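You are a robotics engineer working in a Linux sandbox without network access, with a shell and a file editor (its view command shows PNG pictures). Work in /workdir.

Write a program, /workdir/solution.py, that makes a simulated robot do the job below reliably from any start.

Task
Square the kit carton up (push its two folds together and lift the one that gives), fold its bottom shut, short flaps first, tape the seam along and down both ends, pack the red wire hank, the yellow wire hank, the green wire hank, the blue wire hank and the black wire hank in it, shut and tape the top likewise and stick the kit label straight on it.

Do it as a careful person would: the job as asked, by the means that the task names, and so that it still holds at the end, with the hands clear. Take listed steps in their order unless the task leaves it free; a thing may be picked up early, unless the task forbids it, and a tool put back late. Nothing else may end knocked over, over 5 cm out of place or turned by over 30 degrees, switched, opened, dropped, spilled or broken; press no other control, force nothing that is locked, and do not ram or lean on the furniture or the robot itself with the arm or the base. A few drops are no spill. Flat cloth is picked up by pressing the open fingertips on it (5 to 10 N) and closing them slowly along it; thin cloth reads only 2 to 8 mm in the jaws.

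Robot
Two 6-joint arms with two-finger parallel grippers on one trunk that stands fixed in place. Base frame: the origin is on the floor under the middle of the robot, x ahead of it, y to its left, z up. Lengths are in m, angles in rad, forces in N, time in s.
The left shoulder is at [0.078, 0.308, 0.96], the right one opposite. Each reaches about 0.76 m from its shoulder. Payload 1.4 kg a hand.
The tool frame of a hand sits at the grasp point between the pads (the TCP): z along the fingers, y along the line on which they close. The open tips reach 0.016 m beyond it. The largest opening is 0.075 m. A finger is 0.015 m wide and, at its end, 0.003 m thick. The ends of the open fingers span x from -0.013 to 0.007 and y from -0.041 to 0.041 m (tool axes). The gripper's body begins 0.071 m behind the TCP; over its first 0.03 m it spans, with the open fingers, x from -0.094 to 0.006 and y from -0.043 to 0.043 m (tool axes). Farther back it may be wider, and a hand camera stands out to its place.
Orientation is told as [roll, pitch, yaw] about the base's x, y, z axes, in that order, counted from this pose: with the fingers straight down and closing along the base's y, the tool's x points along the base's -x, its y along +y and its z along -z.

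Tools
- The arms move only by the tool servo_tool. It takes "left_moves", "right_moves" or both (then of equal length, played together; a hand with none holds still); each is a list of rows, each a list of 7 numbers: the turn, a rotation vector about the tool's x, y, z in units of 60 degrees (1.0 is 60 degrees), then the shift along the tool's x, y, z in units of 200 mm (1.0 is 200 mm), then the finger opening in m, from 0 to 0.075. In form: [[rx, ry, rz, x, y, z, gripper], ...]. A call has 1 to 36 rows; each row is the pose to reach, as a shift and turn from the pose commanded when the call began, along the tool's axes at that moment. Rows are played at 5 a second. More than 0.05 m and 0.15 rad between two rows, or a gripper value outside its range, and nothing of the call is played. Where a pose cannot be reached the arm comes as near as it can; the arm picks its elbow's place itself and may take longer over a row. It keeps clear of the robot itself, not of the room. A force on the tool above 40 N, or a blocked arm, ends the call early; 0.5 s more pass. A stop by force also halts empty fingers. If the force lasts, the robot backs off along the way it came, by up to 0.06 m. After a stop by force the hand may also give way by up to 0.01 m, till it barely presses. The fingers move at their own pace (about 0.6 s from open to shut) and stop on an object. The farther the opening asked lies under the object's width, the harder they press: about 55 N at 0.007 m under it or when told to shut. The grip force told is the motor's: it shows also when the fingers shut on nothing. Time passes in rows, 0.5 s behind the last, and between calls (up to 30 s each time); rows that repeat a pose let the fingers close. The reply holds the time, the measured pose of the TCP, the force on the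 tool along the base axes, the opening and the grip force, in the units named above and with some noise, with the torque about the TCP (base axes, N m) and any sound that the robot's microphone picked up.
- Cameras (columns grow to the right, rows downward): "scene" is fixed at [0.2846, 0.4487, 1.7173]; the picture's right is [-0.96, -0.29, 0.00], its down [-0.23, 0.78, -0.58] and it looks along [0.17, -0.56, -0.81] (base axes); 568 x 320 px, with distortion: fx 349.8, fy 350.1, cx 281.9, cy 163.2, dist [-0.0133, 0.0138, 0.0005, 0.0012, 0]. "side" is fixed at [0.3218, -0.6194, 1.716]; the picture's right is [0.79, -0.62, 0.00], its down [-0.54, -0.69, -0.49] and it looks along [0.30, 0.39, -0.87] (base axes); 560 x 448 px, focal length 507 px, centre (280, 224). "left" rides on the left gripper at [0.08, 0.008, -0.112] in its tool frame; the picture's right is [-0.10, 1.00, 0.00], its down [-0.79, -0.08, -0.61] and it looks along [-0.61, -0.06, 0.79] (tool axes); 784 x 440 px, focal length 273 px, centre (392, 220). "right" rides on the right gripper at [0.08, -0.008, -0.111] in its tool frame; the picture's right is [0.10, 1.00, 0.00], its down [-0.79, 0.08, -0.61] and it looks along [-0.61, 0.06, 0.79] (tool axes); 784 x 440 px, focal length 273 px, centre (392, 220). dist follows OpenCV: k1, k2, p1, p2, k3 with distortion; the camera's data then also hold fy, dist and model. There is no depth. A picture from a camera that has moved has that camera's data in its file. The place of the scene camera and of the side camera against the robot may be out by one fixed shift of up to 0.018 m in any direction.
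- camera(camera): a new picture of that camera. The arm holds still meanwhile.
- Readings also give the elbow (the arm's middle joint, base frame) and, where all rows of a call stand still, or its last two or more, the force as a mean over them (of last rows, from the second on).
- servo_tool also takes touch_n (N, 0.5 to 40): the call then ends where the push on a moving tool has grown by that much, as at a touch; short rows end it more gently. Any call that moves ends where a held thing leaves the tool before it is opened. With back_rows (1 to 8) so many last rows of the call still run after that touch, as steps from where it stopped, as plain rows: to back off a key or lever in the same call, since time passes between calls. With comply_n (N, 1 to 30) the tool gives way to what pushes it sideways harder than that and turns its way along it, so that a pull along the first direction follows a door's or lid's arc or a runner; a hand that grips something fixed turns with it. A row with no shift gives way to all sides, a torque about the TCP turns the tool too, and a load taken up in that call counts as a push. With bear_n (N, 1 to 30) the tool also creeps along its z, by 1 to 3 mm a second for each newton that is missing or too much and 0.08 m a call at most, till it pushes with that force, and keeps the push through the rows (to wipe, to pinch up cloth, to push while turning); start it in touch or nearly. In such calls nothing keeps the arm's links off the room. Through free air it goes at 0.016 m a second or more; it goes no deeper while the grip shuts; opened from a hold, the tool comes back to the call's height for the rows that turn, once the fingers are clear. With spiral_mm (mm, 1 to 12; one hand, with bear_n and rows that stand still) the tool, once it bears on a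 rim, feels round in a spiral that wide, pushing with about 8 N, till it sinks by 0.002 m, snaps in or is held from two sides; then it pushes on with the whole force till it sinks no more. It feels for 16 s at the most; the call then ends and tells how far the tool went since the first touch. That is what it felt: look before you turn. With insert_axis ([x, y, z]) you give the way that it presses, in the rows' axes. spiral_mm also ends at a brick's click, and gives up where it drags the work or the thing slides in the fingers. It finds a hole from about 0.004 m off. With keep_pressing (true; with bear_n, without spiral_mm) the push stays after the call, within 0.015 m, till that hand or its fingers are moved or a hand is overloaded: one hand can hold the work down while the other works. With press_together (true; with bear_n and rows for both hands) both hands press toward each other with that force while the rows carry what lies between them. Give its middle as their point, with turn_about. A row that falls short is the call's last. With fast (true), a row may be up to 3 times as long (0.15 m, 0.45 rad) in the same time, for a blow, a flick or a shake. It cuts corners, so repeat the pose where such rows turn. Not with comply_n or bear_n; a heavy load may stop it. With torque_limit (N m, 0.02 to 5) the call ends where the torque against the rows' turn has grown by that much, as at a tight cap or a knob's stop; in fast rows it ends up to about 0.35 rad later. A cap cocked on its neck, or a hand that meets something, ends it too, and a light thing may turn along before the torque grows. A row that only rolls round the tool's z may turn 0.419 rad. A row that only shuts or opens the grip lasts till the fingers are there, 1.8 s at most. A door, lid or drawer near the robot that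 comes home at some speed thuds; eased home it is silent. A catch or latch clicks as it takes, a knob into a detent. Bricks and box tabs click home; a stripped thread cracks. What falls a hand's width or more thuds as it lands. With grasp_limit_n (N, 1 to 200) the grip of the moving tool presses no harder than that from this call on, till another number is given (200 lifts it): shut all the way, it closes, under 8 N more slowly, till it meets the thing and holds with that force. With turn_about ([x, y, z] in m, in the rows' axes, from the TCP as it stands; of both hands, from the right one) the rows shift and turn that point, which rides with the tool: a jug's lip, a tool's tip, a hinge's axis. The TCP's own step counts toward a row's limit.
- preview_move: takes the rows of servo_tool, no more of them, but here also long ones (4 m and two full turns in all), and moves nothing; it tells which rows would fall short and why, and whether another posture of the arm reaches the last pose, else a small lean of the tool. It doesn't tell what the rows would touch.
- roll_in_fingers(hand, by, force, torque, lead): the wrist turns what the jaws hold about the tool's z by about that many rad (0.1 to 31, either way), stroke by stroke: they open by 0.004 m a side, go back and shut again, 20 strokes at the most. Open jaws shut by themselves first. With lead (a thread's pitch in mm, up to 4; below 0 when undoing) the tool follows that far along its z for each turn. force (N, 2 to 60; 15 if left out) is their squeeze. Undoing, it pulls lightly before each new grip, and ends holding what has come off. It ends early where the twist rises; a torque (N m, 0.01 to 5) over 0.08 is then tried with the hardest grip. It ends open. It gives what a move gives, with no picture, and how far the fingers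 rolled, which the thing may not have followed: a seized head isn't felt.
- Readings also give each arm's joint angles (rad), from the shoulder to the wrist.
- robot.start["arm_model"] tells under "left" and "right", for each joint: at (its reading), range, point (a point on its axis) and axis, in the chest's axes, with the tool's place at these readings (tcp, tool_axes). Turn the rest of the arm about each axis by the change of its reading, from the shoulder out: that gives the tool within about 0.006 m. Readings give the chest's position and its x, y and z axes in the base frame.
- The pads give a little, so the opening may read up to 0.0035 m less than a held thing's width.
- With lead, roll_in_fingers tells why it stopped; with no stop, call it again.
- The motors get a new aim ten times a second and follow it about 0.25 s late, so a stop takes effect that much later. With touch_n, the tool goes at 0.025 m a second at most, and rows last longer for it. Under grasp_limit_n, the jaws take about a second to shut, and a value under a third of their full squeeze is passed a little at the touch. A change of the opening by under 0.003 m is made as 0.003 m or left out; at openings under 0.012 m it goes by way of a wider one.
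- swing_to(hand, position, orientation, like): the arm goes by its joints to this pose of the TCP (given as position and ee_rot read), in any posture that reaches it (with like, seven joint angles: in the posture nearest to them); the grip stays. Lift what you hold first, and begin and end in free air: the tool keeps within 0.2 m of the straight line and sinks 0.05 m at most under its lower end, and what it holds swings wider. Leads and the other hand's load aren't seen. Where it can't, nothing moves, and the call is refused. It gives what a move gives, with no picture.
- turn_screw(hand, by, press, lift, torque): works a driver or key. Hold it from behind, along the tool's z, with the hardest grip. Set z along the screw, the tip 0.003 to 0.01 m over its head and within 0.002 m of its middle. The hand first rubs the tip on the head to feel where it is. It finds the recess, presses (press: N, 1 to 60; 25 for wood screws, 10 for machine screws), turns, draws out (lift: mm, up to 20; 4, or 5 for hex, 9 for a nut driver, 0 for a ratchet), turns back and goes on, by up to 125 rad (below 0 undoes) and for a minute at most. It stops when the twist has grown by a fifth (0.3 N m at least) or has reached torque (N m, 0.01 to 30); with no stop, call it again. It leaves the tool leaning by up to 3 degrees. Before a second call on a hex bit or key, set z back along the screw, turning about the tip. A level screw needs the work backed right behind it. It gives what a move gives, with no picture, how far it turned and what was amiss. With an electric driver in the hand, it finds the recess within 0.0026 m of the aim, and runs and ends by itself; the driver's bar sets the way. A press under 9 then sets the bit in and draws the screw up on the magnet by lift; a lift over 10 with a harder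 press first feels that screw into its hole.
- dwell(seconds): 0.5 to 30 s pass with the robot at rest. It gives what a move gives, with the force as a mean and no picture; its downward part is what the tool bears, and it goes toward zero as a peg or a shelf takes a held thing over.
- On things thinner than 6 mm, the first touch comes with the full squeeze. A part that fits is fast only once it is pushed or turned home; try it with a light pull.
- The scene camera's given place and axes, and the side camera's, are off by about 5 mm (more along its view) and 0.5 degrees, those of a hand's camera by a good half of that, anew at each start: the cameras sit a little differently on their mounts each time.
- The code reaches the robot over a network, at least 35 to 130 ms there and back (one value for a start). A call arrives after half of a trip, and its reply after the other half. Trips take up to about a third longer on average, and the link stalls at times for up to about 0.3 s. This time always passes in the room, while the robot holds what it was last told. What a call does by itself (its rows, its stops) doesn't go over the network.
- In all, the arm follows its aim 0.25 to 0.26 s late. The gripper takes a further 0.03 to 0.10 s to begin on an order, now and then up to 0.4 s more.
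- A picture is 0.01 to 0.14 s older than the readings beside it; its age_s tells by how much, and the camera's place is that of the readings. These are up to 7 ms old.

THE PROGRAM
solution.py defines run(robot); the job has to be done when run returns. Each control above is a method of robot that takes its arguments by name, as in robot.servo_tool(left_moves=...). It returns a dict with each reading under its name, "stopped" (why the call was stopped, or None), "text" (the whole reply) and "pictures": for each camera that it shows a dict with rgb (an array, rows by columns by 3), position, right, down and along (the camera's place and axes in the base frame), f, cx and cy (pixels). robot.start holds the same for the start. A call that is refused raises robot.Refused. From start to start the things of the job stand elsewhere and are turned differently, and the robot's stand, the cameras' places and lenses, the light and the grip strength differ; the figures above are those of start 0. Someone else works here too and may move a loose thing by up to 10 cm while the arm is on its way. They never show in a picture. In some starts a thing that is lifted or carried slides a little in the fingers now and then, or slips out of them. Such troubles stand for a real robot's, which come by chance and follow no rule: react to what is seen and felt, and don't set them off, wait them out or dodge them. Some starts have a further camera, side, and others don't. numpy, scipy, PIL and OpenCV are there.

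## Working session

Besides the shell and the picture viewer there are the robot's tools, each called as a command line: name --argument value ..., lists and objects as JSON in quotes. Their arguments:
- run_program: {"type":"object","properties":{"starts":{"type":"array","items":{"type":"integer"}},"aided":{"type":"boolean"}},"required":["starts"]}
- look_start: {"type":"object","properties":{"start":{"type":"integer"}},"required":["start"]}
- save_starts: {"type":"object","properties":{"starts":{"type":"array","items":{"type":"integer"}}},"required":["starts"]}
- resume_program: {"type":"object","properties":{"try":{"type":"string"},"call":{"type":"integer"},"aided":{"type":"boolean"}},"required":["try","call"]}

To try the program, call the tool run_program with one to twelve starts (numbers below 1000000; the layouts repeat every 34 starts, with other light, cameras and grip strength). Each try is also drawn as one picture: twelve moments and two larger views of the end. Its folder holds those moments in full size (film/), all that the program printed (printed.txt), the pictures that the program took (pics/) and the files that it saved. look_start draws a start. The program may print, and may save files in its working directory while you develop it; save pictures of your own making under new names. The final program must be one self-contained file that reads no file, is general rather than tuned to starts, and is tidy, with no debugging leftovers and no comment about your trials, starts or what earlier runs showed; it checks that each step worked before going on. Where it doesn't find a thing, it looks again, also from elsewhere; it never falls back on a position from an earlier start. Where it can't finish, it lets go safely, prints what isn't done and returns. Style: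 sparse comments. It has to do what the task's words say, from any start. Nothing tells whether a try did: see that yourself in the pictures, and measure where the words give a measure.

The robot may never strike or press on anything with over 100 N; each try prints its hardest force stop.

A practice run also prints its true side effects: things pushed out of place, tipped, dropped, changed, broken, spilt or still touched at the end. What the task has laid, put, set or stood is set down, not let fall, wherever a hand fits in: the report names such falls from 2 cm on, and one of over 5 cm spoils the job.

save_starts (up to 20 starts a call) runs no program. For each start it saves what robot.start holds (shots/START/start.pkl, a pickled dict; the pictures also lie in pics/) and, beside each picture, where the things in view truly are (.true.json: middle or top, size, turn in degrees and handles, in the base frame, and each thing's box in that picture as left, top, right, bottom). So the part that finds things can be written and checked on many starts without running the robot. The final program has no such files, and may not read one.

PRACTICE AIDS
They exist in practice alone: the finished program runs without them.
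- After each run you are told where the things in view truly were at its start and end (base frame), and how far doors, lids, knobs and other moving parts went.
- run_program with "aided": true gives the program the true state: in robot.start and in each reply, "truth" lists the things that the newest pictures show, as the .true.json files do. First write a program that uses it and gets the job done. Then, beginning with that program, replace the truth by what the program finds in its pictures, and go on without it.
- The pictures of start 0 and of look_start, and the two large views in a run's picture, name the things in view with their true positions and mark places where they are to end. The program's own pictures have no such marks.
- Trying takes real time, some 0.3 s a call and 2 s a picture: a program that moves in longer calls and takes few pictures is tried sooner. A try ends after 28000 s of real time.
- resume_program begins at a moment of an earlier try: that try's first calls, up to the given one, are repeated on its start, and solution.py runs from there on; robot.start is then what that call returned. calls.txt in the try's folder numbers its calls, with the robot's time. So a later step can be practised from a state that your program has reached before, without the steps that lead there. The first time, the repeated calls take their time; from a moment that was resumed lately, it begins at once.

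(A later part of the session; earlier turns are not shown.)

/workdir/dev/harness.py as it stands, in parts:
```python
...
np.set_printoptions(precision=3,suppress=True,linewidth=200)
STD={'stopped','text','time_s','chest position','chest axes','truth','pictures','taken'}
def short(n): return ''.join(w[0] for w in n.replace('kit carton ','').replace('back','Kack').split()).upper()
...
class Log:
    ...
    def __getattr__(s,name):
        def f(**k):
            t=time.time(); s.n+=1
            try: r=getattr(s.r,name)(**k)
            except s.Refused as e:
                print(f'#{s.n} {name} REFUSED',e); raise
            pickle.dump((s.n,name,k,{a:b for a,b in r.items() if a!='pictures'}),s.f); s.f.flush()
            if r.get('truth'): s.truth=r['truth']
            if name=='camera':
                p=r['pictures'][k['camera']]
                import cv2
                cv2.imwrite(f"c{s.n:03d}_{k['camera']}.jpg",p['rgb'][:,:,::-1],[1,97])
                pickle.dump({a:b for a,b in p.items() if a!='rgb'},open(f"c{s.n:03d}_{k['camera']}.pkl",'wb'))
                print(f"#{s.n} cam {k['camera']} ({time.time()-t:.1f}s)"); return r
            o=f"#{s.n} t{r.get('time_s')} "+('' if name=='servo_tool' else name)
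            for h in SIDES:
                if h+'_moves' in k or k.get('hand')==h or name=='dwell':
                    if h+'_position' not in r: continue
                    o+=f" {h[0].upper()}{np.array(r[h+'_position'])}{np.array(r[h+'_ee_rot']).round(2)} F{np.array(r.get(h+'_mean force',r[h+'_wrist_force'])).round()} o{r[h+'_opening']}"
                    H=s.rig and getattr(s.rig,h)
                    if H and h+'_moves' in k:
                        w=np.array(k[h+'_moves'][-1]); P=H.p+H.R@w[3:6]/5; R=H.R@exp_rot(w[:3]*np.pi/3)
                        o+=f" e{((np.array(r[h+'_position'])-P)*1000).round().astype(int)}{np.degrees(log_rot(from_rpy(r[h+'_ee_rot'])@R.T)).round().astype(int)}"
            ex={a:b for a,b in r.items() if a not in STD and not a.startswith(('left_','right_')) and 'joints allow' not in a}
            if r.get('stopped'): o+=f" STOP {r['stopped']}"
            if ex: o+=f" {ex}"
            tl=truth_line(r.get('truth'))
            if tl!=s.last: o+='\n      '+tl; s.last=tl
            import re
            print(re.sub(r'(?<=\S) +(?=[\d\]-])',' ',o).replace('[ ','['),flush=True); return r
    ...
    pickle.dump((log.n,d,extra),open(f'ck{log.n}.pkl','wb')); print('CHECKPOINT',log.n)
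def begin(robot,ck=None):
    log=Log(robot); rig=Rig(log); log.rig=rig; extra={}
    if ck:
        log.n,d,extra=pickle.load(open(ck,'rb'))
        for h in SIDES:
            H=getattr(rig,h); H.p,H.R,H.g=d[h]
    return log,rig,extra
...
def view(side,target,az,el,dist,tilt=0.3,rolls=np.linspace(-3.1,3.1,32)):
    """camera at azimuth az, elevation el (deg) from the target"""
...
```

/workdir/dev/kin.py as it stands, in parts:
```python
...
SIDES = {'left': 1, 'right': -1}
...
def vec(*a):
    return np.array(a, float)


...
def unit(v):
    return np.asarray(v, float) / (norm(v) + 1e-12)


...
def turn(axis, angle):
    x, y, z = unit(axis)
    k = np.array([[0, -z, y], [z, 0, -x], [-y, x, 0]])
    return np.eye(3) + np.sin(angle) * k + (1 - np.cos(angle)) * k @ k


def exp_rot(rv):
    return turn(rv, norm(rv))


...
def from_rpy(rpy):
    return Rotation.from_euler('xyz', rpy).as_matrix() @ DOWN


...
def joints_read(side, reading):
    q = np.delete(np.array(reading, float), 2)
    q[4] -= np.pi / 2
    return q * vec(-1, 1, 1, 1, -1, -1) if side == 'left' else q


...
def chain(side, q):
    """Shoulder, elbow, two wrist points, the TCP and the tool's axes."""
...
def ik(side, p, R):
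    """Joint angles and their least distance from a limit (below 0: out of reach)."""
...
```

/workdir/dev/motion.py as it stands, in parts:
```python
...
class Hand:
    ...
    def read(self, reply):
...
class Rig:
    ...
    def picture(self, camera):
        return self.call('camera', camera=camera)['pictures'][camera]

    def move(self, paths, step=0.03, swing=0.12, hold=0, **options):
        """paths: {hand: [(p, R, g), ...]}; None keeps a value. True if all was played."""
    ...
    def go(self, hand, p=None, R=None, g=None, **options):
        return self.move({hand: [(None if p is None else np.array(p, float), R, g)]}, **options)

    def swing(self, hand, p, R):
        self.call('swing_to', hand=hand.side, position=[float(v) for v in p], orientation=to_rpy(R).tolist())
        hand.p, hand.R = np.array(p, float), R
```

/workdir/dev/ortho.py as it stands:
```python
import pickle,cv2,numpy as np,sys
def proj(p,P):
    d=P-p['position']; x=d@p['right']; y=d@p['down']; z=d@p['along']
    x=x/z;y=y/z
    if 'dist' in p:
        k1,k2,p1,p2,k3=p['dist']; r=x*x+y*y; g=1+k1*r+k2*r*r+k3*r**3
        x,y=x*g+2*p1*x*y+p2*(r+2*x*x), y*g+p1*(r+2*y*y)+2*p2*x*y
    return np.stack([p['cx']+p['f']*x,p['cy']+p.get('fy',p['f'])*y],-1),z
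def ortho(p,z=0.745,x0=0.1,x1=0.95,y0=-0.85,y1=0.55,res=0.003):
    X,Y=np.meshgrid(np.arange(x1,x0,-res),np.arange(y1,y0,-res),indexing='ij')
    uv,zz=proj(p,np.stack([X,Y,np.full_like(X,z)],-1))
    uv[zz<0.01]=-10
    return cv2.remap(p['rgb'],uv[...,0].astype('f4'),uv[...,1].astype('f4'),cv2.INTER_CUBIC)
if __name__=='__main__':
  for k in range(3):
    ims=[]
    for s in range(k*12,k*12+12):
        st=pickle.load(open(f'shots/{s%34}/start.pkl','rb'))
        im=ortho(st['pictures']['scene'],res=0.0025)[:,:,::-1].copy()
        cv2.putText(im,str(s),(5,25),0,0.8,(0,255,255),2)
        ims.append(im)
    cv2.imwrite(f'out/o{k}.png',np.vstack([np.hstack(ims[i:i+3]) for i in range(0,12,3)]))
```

View /workdir/out/a.png

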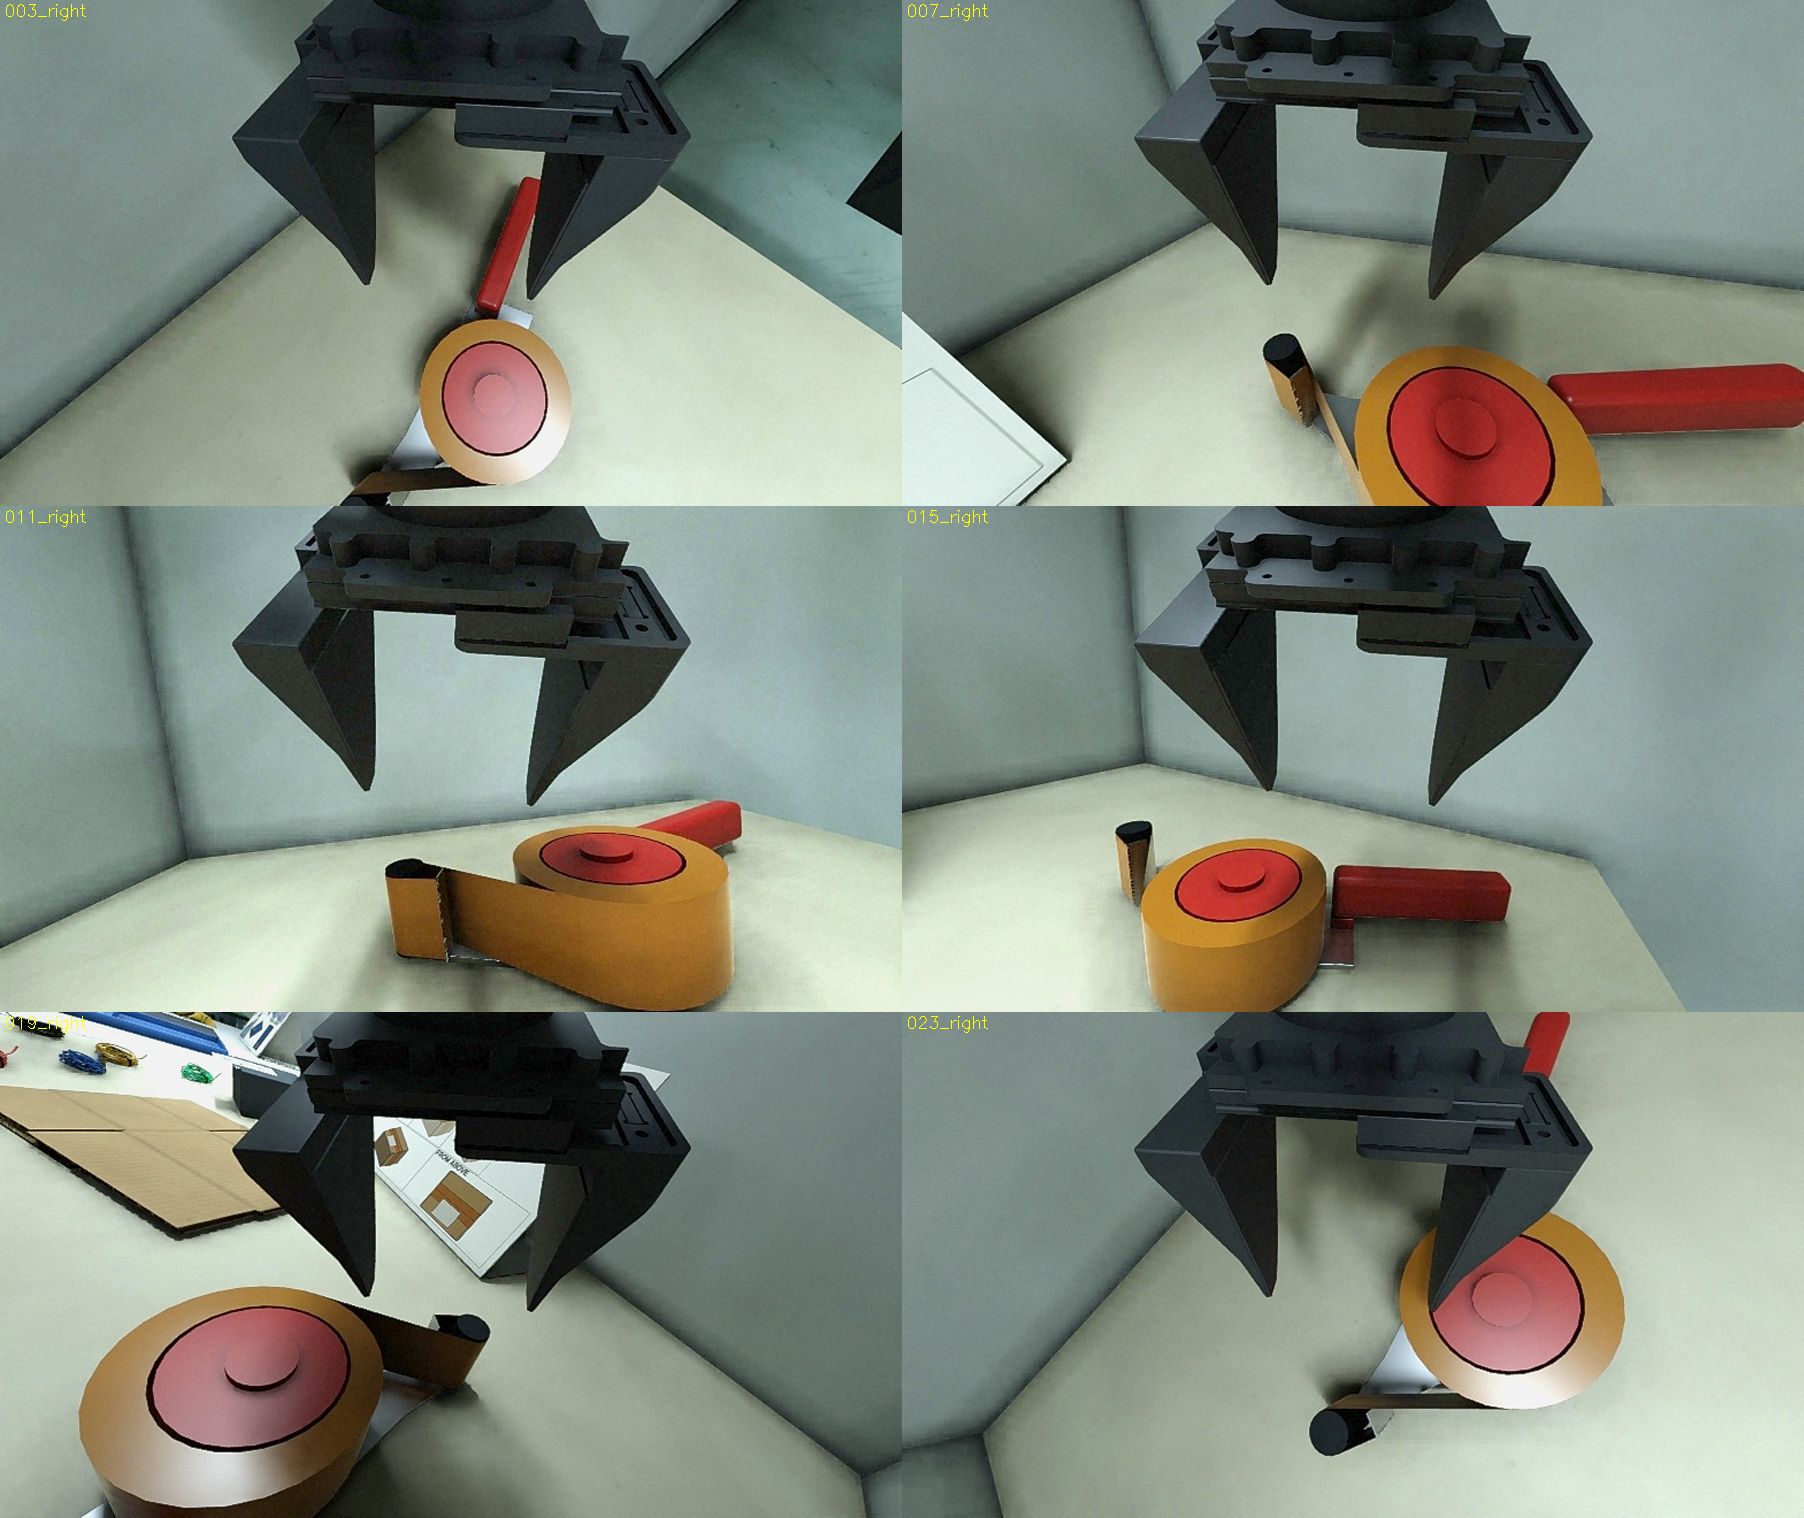

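```bash
cd /workdir; python3 - <<'E'
import cv2,numpy as np
def L(n): return cv2.imread(f'runs/004_start30/c{n:03d}_right.jpg')[::-1,::-1]
def crop(n,x,y,w=50,k=5):
    im=cv2.copyMakeBorder(L(n),w,w,w,w,0)[y:y+2*w,x:x+2*w]
    im=(np.clip(im/np.percentile(im,95),0,1)**0.6*255).astype('u1')
    return cv2.resize(im,None,fx=k,fy=k,interpolation=cv2.INTER_CUBIC)
a=np.hstack([crop(7,340,330),crop(11,375,355),crop(15,205,310)])
b=np.hstack([crop(19,395,295),crop(23,395,350),crop(3,340,400)])
c=cv2.resize(np.hstack([L(31)[:,150:700],L(35)[:,150:700]]),(1500,600),interpolation=cv2.INTER_CUBIC)
cv2.imwrite('out/a.png',np.vstack([a,b,c]))
E
```

```text
(no output)
```

View /workdir/out/a.png

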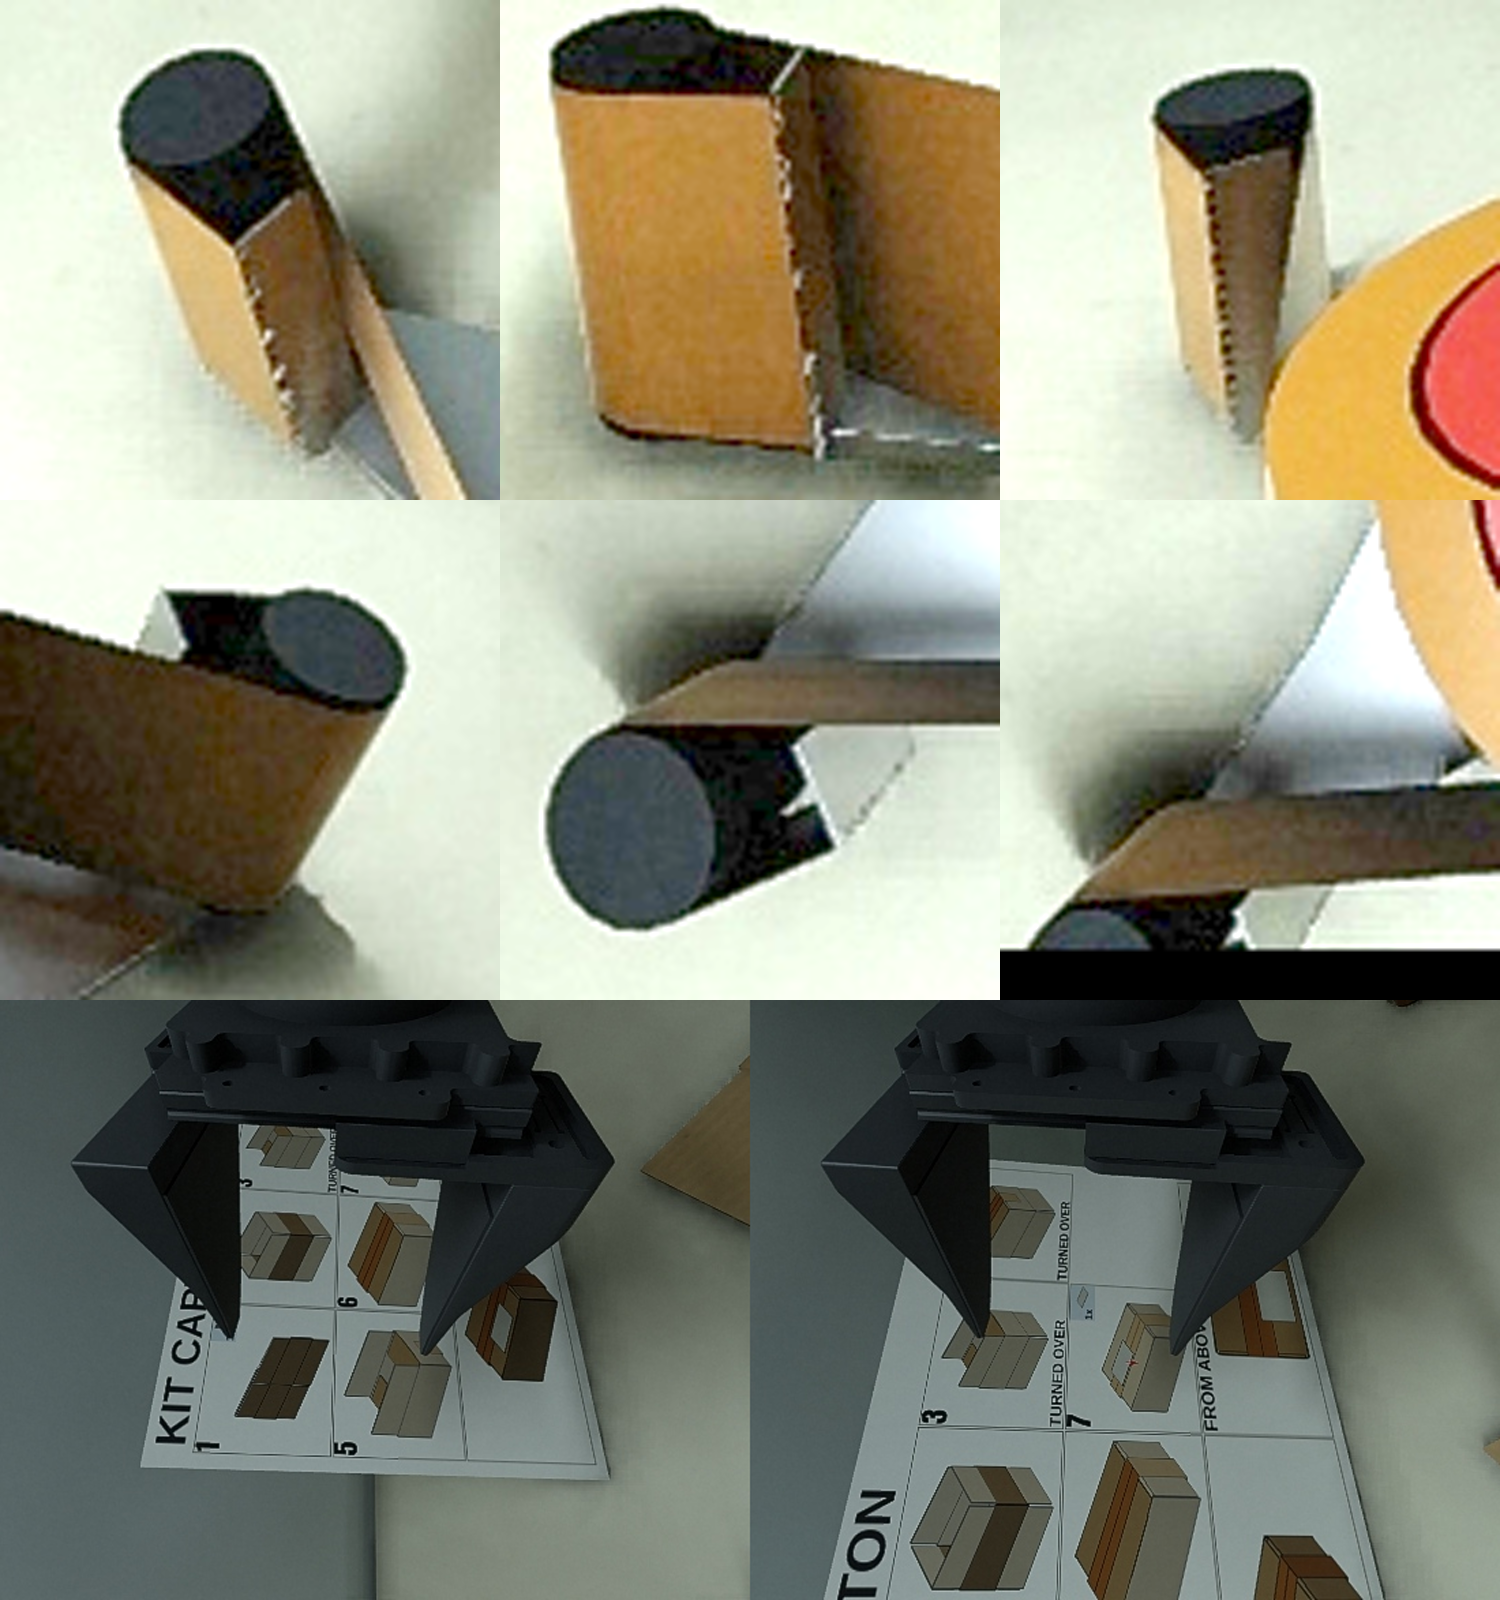

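```bash
cd /workdir; cat > dev/ba_gun.py <<'E'
import sys; sys.path.insert(0,'dev')
from harness import *
from ortho import proj
from scipy.optimize import least_squares
import cv2
obs={3:dict(A=(492,394),D=(532,180),E=(488,308),G=(532,317)),
7:dict(A=(1466,427),B=(1281,347),C=(1302,372),E=(1558,385),F=(1316,419)),
11:dict(A=(606,847),B=(403,866),C=(441,878),F=(447,960),D=(730,803)),
15:dict(A=(1242,876),B=(1134,829),C=(1130,843),F=(1137,903),E=(1337,868),D=(1503,872),G=(1354,964)),
19:dict(A=(261,1363),B=(472,1328),C=(434,1315)),
23:dict(A=(1501,1299),B=(1329,1432),C=(1376,1436),F=(1393,1413))}
cams={n:pickle.load(open(f'runs/004_start30/c{n:03d}_right.pkl','rb')) for n in obs}
N='ABCDEFG'
def cam(n,d):
    c=dict(cams[n]); R=exp_rot(d[:3]+1e-9); c['position']=c['position']+d[3:]
    for k in('right','down','along'): c[k]=R@c[k]
    return c
def res(x):
    P=x[:21].reshape(7,3); r=[]
    for i,n in enumerate(obs):
        d=x[21+6*i:27+6*i]; c=cam(n,d); r+=list(d[:3]/0.05)+list(d[3:]/0.005)
        for k,(u,v) in obs[n].items():
            uv=np.array([783-(u%902)/1.15,439-(v%506)/1.15]); r+=list((proj(c,P[N.index(k)])[0]-uv)/1.5)
    r+=list((P[2,:2]-P[5,:2])/0.0005)+[(P[3,2]-P[4,2])/0.001,(P[6,2]-0.742)/0.002,(P[5,2]-0.744)/0.002]
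    return np.array(r)
x0=np.r_[np.tile([0.5,-0.55,0.78],7),np.zeros(36)]
s=least_squares(res,x0); P=s.x[:21].reshape(7,3); print(s.cost)
for k,p in zip(N,P): print(k,p)
print(np.degrees(s.x[21:].reshape(6,6)[:,:3])); print(s.x[21:].reshape(6,6)[:,3:])
e=unit((P[4]-P[3])*[1,1,0]); F=np.array([e,np.cross(Z,e),Z])
for k,p in zip(N,P): print(k,F@(p-P[0]*[1,1,0]-[0,0,.74]))
ims=[]
for n,z in((3,P[0,2]-0.005),(3,0.743),(23,P[1,2]),(3,P[3,2])):
    i=list(obs).index(n); c=cam(n,s.x[21+6*i:27+6*i]); im=cv2.imread(f'runs/004_start30/c{n:03d}_right.jpg')
    a,b=np.meshgrid(np.arange(.16,-.22,-.0005),np.arange(.08,-.08,-.0005),indexing='ij')
    W=P[0]*[1,1,0]+a[...,None]*F[0]+b[...,None]*F[1]+z*Z; uv=proj(c,W)[0].astype('f4')
    o=cv2.convertScaleAbs(cv2.remap(im,uv[...,0],uv[...,1],cv2.INTER_CUBIC),alpha=1.5); o[::40,::4]=255; o[::4,::40]=255; ims.append(o)
cv2.imwrite('out/a.png',np.hstack(ims))
E
python3 dev/ba_gun.py
```

```text
22.47955387603781
A [ 0.467 -0.534  0.796]
B [ 0.589 -0.548  0.794]
C [ 0.566 -0.53   0.794]
D [ 0.308 -0.633  0.785]
E [ 0.424 -0.582  0.785]
F [ 0.567 -0.53   0.744]
G [ 0.395 -0.55   0.742]
[[-0.461  0.871  0.537]
 [ 1.678  1.356  0.487]
 [-1.47   1.388  0.485]
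 [-0.057  0.889 -1.05 ]
 [-0.99   0.841 -1.289]
 [-0.672  1.013 -0.289]]
[[-0.002  0.    -0.   ]
 [ 0.    -0.002  0.007]
 [-0.001  0.001 -0.003]
 [ 0.001 -0.001 -0.   ]
 [-0.001 -0.     0.001]
 [ 0.002  0.002 -0.005]]
A [0.    0.    0.056]
B [ 0.105 -0.062  0.054]
C [ 0.092 -0.037  0.054]
D [-0.186 -0.026  0.045]
E [-0.06  -0.026  0.045]
F [ 0.092 -0.037  0.004]
G [-0.073  0.015  0.002]
```

View /workdir/out/a.png

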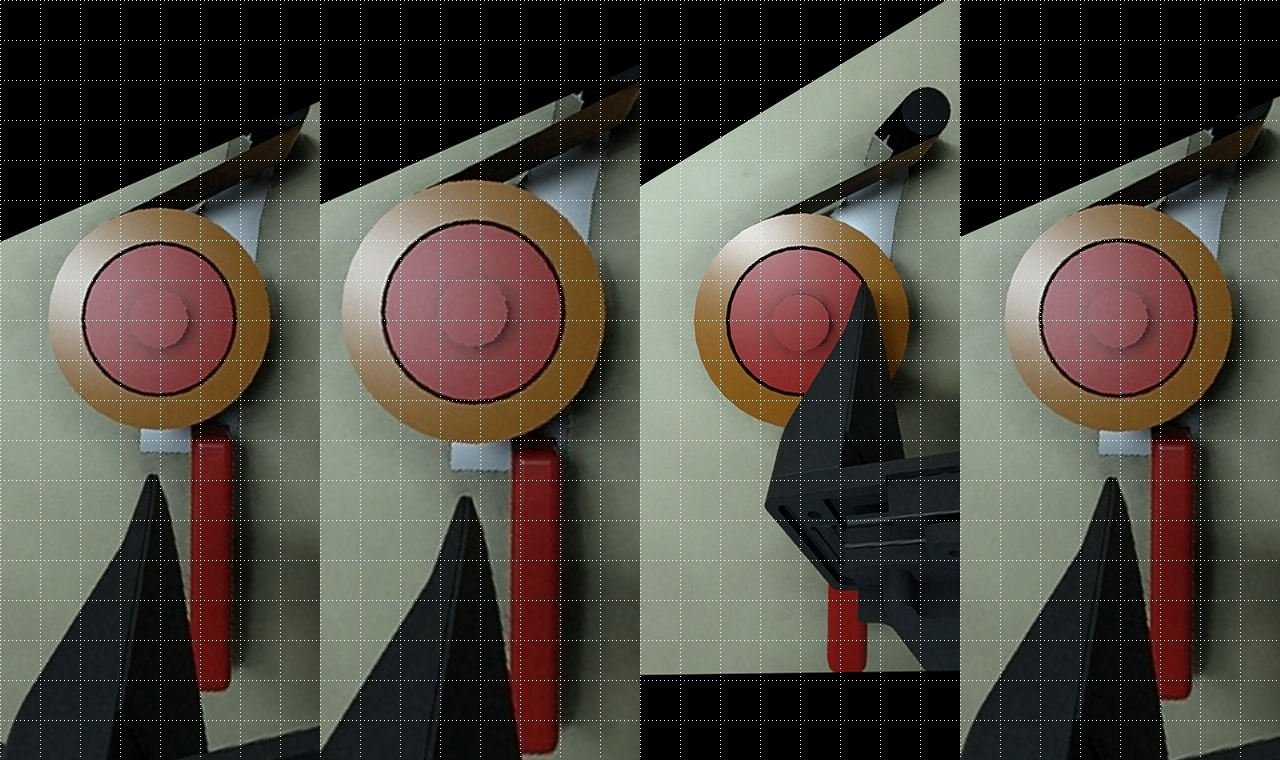

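```bash
cd /workdir; python3 - <<'E'
import re
s=open('dev/harness.py').read()
s=s.replace("def begin(robot,ck=None):\n","def begin(robot,ck=None):\n    import sys; sys.stdout=open('log.txt','w',buffering=1)\n")
s=s.replace("pickle.dump((s.n,name,k,{a:b for a,b in r.items() if a!='pictures'}),s.f)","pickle.dump((s.n,name,k,{a:b for a,b in r.items() if a!='pictures'},s.rig and {h:(getattr(s.rig,h).p,getattr(s.rig,h).R) for h in SIDES}),s.f)")
open('dev/harness.py','w').write(s)
E
cat > solution.py <<'E'
import sys; sys.path.insert(0,'/workdir/dev')
from harness import *
def run(robot):
    log,rig,_=begin(robot); R=rig.right; L=rig.left
    b=view('right',(0.36,0.2,1.02),-90,-5,0.36,tilt=0.15); print(b)
    rig.swing(R,b[1],b[2]); rig.go(R,hold=4)
    for yaw,g in ((0,0.075),(-1.57,0.075),(-1.57,0.0),(1.3,0.0)):
        Rm=from_rpy([0,0,yaw]); p=vec(0.36,0.2,0.93)+Rm@vec(0.044,0,0)
        rig.swing(L,p,Rm); rig.go(L,g=g,hold=5); rig.picture('right')
    rng=np.random.default_rng(0)
    base={L:vec(0.2,0.5,1.6,1.0,0,0),R:vec(-0.1,0.5,1.6,1.0,0,0)}
    for h in base:
        pts,Rm=chain(h.side,base[h]); rig.swing(h,pts[-1],Rm)
    for i in range(30):
        paths={}
        for h in base:
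            q=base[h]+rng.uniform(-1,1,6)*vec(.1,.1,.1,.3,.3,.3)*(1 if i<18 else 0.15)
            pts,Rm=chain(h.side,q); paths[h]=[(pts[-1],Rm,None)]
        rig.move(paths,step=0.02 if i%2 else 0.04,hold=0)
        rig.move({h:[(None,None,None)] for h in base},hold=2)
E
```

```text
(no output)
```

run_program --starts '[9]'

```text
start 9: the program ran to its end; ended at 98 s after 76 calls; force stops 0; side effects: none; picture: runs/005_start9/film.png
truly, at the start (base frame, m): kit carton middle [0.485, -0.114, 0.742], turned -86.0 degrees; wire hank middle [0.388, 0.039, 0.753], turned 70.0 degrees; kit carton inside top [0.446, -0.116, 0.813], turned -86.0 degrees; wire hank middle [0.381, 0.135, 0.753], turned -161.0 degrees; wire hank middle [0.443, 0.31, 0.753], turned -176.0 degrees; wire hank middle [0.486, 0.184, 0.753], turned -25.0 degrees; wire hank middle [0.549, 0.293, 0.753], turned 98.0 degrees; kit label middle [0.596, 0.096, 0.815], turned -114.0 degrees; kit carton left bottom flap middle [0.406, -0.089, 0.748], turned to 0.0 degrees (shut 90.0, open 0.0); kit carton front bottom flap middle [0.404, -0.119, 0.742], turned to 0.0 degrees (shut 90.0, open 0.0); kit carton left wall middle [0.483, -0.084, 0.748], turned to 2.0 degrees (shut 90.0, open 0.0); kit carton back bottom flap middle [0.413, -0.259, 0.751], turned to 0.0 degrees (shut 90.0, open 0.0); kit carton back wall middle [0.494, -0.254, 0.751], turned to 178.0 degrees (shut 90.0, open 0.0); kit carton left top flap middle [0.561, -0.079, 0.748], turned to 0.0 degrees (shut 90.0, open 0.0); kit carton front top flap middle [0.567, -0.109, 0.742], turned to 0.0 degrees (shut 90.0, open 0.0); kit carton back top flap middle [0.575, -0.248, 0.751], turned to 0.0 degrees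 (shut 90.0, open 0.0)
truly, at the end (base frame, m): kit carton middle [0.485, -0.114, 0.742], turned -86.0 degrees; wire hank middle [0.388, 0.039, 0.753], turned 70.0 degrees; kit carton inside top [0.446, -0.116, 0.813], turned -86.0 degrees; wire hank middle [0.381, 0.135, 0.753], turned -161.0 degrees; wire hank middle [0.443, 0.31, 0.753], turned -176.0 degrees; wire hank middle [0.486, 0.184, 0.753], turned -25.0 degrees; wire hank middle [0.549, 0.293, 0.753], turned 98.0 degrees; kit label middle [0.596, 0.096, 0.815], turned -114.0 degrees; kit carton back bottom flap middle [0.413, -0.259, 0.751], turned to 0.0 degrees (shut 90.0, open 0.0); kit carton back wall middle [0.494, -0.254, 0.751], turned to 178.0 degrees (shut 90.0, open 0.0); red tape gun middle [0.489, -0.437, 0.769], turned 13.0 degrees; kit carton back top flap middle [0.575, -0.248, 0.751], turned to 0.0 degrees (shut 90.0, open 0.0); kit carton front bottom flap middle [0.404, -0.119, 0.742], turned to 0.0 degrees (shut 90.0, open 0.0); kit carton left bottom flap middle [0.406, -0.089, 0.748], turned to 0.0 degrees (shut 90.0, open 0.0); kit carton left wall middle [0.483, -0.084, 0.748], turned to 2.0 degrees (shut 90.0, open 0.0); kit carton front top flap middle [0.567, -0.109, 0.742], turned to 0.0 degrees (shut 90.0, open 0.0)
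truly, parts that move: kit carton left bottom flap turns from 90 (shut) to 0 (open) degrees: 0 at the start, 0 to 0 on the way, 0 at the end; kit carton front bottom flap turns from 90 (shut) to 0 (open) degrees: 0 at the start, 0 to 0 on the way, 0 at the end; kit carton left wall turns from 90 (shut) to 0 (open) degrees: 2 at the start, 2 to 2 on the way, 2 at the end; kit carton back bottom flap turns from 90 (shut) to 0 (open) degrees: 0 at the start, 0 to 0 on the way, 0 at the end; kit carton back wall turns from 90 (shut) to 0 (open) degrees: 178 at the start, 178 to 178 on the way, 178 at the end; kit carton left top flap turns from 90 (shut) to 0 (open) degrees: 0 at the start, 0 to 0 on the way, 0 at the end; kit carton front top flap turns from 90 (shut) to 0 (open) degrees: 0 at the start, 0 to 0 on the way, 0 at the end; kit carton back top flap turns from 90 (shut) to 0 (open) degrees: 0 at the start, 0 to 0 on the way, 0 at the end
```

```bash
cd /workdir; head -20 runs/005*/log.txt | cut -c1-200; cat > dev/t4.py <<'E'
import sys; sys.path.insert(0,'dev')
from harness import *
from ortho import proj
import cv2
def load(run):
    out=[]
    with open(glob.glob(f'/workdir/runs/{run}*/replies.pkl')[0],'rb') as f:
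        while True:
            try: out.append(pickle.load(f))
            except EOFError: return out
if __name__=='__main__':
  D=load('005'); ims=[]
  for i,(n,name,k,r,c) in enumerate(D):
    if name=='camera':
        q=D[i-1][3]; p=np.array(q['left_position']); R=from_rpy(q['left_ee_rot'])
        cam=pickle.load(open(f'runs/005_start9/c{n:03d}_right.pkl','rb')); im=cv2.imread(f'runs/005_start9/c{n:03d}_right.jpg')
        ax=0 if abs(R[:,0]@cam['along'])<0.7 else 1
        a,b=np.meshgrid(np.arange(-.28,.04,.0005),np.arange(-.12,.14,.0005),indexing='ij')
        W=p+a[...,None]*R[:,2]+b[...,None]*R[:,ax]-(0.04*R[:,0] if ax else 0); uv=proj(cam,W)[0].astype('f4')
        o=cv2.remap(im,uv[...,0],uv[...,1],cv2.INTER_CUBIC); o=((o/255)**0.5*255).astype('u1'); o[::40,::4]=255; o[::4,::40]=255; cv2.circle(o,(240,560),4,(0,0,255)); ims.append(o)
  cv2.imwrite('out/a.png',np.hstack(ims[:3]))
  for h in SIDES:
    print(h); prev=None
    for n,name,k,r,c in D[16:]:
        w=np.array(k[h+'_moves'][-1]); P=c[h][0]+c[h][1]@w[3:6]/5; R=c[h][1]@exp_rot(w[:3]*np.pi/3)
        qc=ik(h,P,R)[0]; q=joints_read(h,r[h+'_joint angles'])
        if n%2: dq=qc-prev if prev is not None else qc*0; e0=qc-q
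        elif n<32 or n>66: print(n,(dq*1000).round().astype(int),(e0*1000).round().astype(int),((qc-q)*1000).round().astype(int))
        prev=qc
E
python3 dev/t4.py
```

```text
(0.3, array([ 0.314, -0.04 ,  1.041]), array([[ 0.731, -0.674,  0.11 ],
       [-0.091,  0.064,  0.994],
       [-0.677, -0.736, -0.014]]), np.float64(0.9750626553666727))
#1 t1.6 swing_to R[0.318 -0.039 1.029][-1.49 -0.85 2.94] F[5. 5. 1.] o0.0751
#2 t3.3  R[0.316 -0.037 1.039][-1.54 -0.77 3. ] F[4. 5. 2.] o0.0751 e[2 3 -2][0 2 0]
#3 t4.2 swing_to L[0.313 0.203 0.938][0. 0. -0.02] F[0. 1. 4.] o0.0751
#4 t6.0  L[0.316 0.201 0.938][-0. -0.01 -0.01] F[0. 0. 3.] o0.0751 e[0 1 8][0 -1 -1]
#5 cam right (2.2s)
#6 t7.6 swing_to L[0.357 0.244 0.937][0.01 -0. -1.5 ] F[-2. -0. 2.] o0.0751
#7 t9.4  L[0.36 0.245 0.937][0.01 -0. -1.56] F[-2. 1. 2.] o0.0751 e[0 1 7][0 -1 1]
#8 cam right (1.2s)
#9 t10.4 swing_to L[0.36 0.245 0.937][0.01 -0. -1.56] F[-2. 0. 2.] o0.0751
#10 t12.6  L[0.36 0.245 0.937][0.01 -0. -1.56] F[1. -0. 3.] o0.0 e[0 1 7][0 -1 1]
#11 cam right (1.6s)
#12 t14.6 swing_to L[0.346 0.159 0.936][-0.01 0. 1.24] F[0. 0. 2.] o0.0
#13 t16.5  L[0.348 0.158 0.936][-0.01 0. 1.29] F[-0. 1. 2.] o0.0 e[-1 0 6][0 -1 -1]
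#14 cam right (1.1s)
#15 t18.0 swing_to L[0.398 0.367 0.881][0.01 -0.02 0.27] F[-8. -2. -1.] o0.0
#16 t19.6 swing_to R[0.423 -0.333 0.877][0.04 -0.1 -0.06] F[-10. 1. -3.] o0.0751
#17 t21.2  L[0.495 0.38 0.908][-0.06 -0.42 -0.03] F[1. -1. -4.] o0.0 e[-13 -3 -18][0 4 1] R[0.355 -0.365 0.889][-0.1 0.26 0.19] F[-4. -1. 1.] o0.0751 e[9 2 3][1 -3 -2]
left
18 [0 0 0 0 0 0] [  7 -22 -21 -28  27  19] [  7 -22 -19 -18  17   9]
20 [  44  -47  138   95   30 -223] [ 11 -36  18  21  22 -15] [ 11 -35  18  21  21 -10]
22 [ -48   70   54  483 -107   65] [ -9  20  15  22 -19  13] [ -7  20  15  20 -16  13]
24 [ -26  101  -13 -374  -68 -197] [ -9  23   8 -33 -22 -16] [ -7  23   8 -24 -20  -9]
26 [ -80  -11  -29  -71  183 -158] [ -5  10 -19 -25  29 -22] [ -5  10 -19 -20  20  -8]
28 [  64 -127 -139  205 -347  368] [  6 -24 -25  27 -27  24] [  6 -24 -23  20 -20   9]
30 [  7 151  82 -93 193 194] [  8  10  15 -24  26  26] [  8  10  15 -15  16  14]
68 [ 10  15 -11  57   8  36] [  6   1 -20  19  -5  15] [  6   1 -20  17  -5  13]
70 [ -4  -4  16 -53  14 -49] [  2  -3  -1 -32   9 -17] [  2  -3  -1 -31   9 -13]
72 [ -2  -3 -12  49 -33   4] [  2  -6 -12  11 -21  -8] [  2  -6 -10   9 -19  -8]
74 [  3   7   1 -11 -32  34] [  3   1  -8  -2 -22  17] [  3   1  -8  -2 -18  16]
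76 [-12  13  21 -37  52  -2] [ -5  14  11 -19  20  11] [ -5  14  11 -15  18  11]
right
18 [0 0 0 0 0 0] [  8  19  10  24  25 -26] [  8  17  10  17  16 -17]
20 [ -61  -61 -103 -486  -87  387] [-13 -33   2 -35 -15  20] [-13 -32   2 -21 -15   8]
22 [  78   -7   21  358  -87 -202] [ 10 -32  14  23 -16 -11] [ 10 -32  14  18 -16 -11]
24 [ -19  -10   51  101 -179  188] [ -2 -33  12  23 -24  20] [ -2 -31  11  23 -17  13]
26 [ -52  -38   12  -56    2 -343] [ -7 -29  10 -16 -15 -37] [ -7 -29  10 -14 -15 -11]
28 [ -27  158  -17 -414  239  525] [ -6  17 -12 -33  27  29] [ -6  16 -10 -29  16  12]
30 [150 -96  79 235 -60 -85] [  4 -37  18  33 -19 -17] [  4 -37  18  24 -18 -14]
68 [  3   7  26 -52 -46 -39] [  2  -4  15 -22 -18 -19] [  2  -4  15 -22 -16 -13]
70 [-10   1 -13  12  66 -28] [ -6  -2   2 -10  22 -18] [ -6  -2   2 -10  15 -14]
72 [ 23 -20  -2 -41 -66  72] [ 11 -20   0 -19 -22  21] [  9 -20   0 -17 -17  16]
74 [ -7  13   3   4   7 -28] [  5  -7   3 -12  -9 -10] [  5  -7   3 -12  -9  -9]
76 [-17 -10   3  74   9 -30] [ -8 -17   6  32  -2 -13] [ -8 -17   4  27  -2  -9]
```

View /workdir/out/a.png

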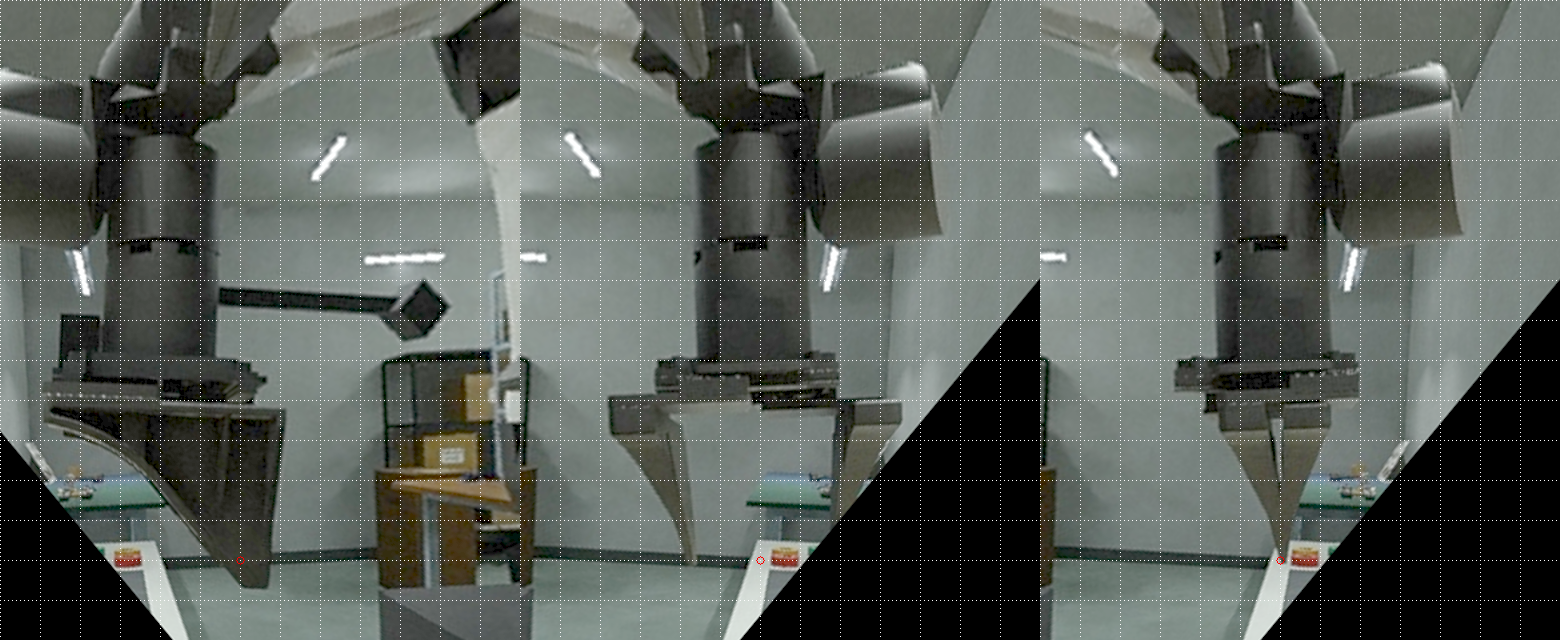

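```bash
cd /workdir; cat >> dev/kin.py <<'E'


def jacobian(side, q):
    pts, R = chain(side, q)
    across = vec(-np.sin(q[0]), np.cos(q[0]), 0)
    axes = [Z, across, across, across, (R @ turn(Z, -q[5]))[:, 0], R[:, 2]]
    pivots = [vec(0.06, 0.3 * SIDES[side], 0), *pts[:4], pts[3]]
    return np.array([[*np.cross(a, pts[4] - c), *a] for a, c in zip(axes, pivots)]).T
E
cat > dev/t5.py <<'E'
import sys; sys.path.insert(0,'dev')
from t4 import *
D=load('005')
for h in SIDES:
    E=[];Tq=[];DQ=[];prev=None
    for n,name,k,r,c in D[16:]:
        w=np.array(k[h+'_moves'][-1]); P=c[h][0]+c[h][1]@w[3:6]/5; R=c[h][1]@exp_rot(w[:3]*np.pi/3)
        qc=ik(h,P,R)[0]; q=joints_read(h,r[h+'_joint angles'])
        if n%2==0:
            E.append(qc-q); Tq.append(jacobian(h,q).T@np.r_[r[h+'_mean force'],r[h+'_torque']]); DQ.append(q-prev if prev is not None else q*0); prev=q
    E=np.array(E);Tq=np.array(Tq);DQ=np.array(DQ)
    for j in range(6):
        a=np.polyfit(E[:,j],Tq[:,j],1); up=DQ[:,j]>0.02; dn=DQ[:,j]<-0.02
        print(h,j,a,'res',np.std(np.polyval(a,E[:,j])-Tq[:,j]).round(3),'hi %.3f+-%.3f lo %.3f+-%.3f'%(E[up,j].mean(),E[up,j].std(),E[dn,j].mean(),E[dn,j].std()))
E
python3 dev/t5.py
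```

```text
left 0 [-43.46   -0.013] res 0.182 hi 0.008+-0.003 lo -0.006+-0.001
left 1 [-2.762  0.4  ] res 0.886 hi 0.019+-0.005 lo -0.033+-0.004
left 2 [-106.858    0.029] res 1.015 hi 0.016+-0.003 lo -0.017+-0.005
left 3 [-6.215  0.188] res 1.347 hi 0.019+-0.003 lo -0.020+-0.003
left 4 [-8.739 -0.016] res 0.151 hi 0.019+-0.002 lo -0.018+-0.002
left 5 [-8.229  0.009] res 0.057 hi 0.014+-0.002 lo -0.011+-0.002
right 0 [-50.586   0.001] res 0.225 hi 0.008+-0.003 lo -0.008+-0.003
right 1 [1.04 0.02] res 0.894 hi 0.018+-0.002 lo -0.033+-0.004
right 2 [-114.633   -0.324] res 1.285 hi 0.014+-0.005 lo -0.016+-0.009
right 3 [-9.075 -0.537] res 1.377 hi 0.020+-0.004 lo -0.023+-0.004
right 4 [-4.732  0.028] res 0.174 hi 0.017+-0.002 lo -0.017+-0.001
right 5 [-8.604 -0.02 ] res 0.057 hi 0.013+-0.003 lo -0.012+-0.002
```

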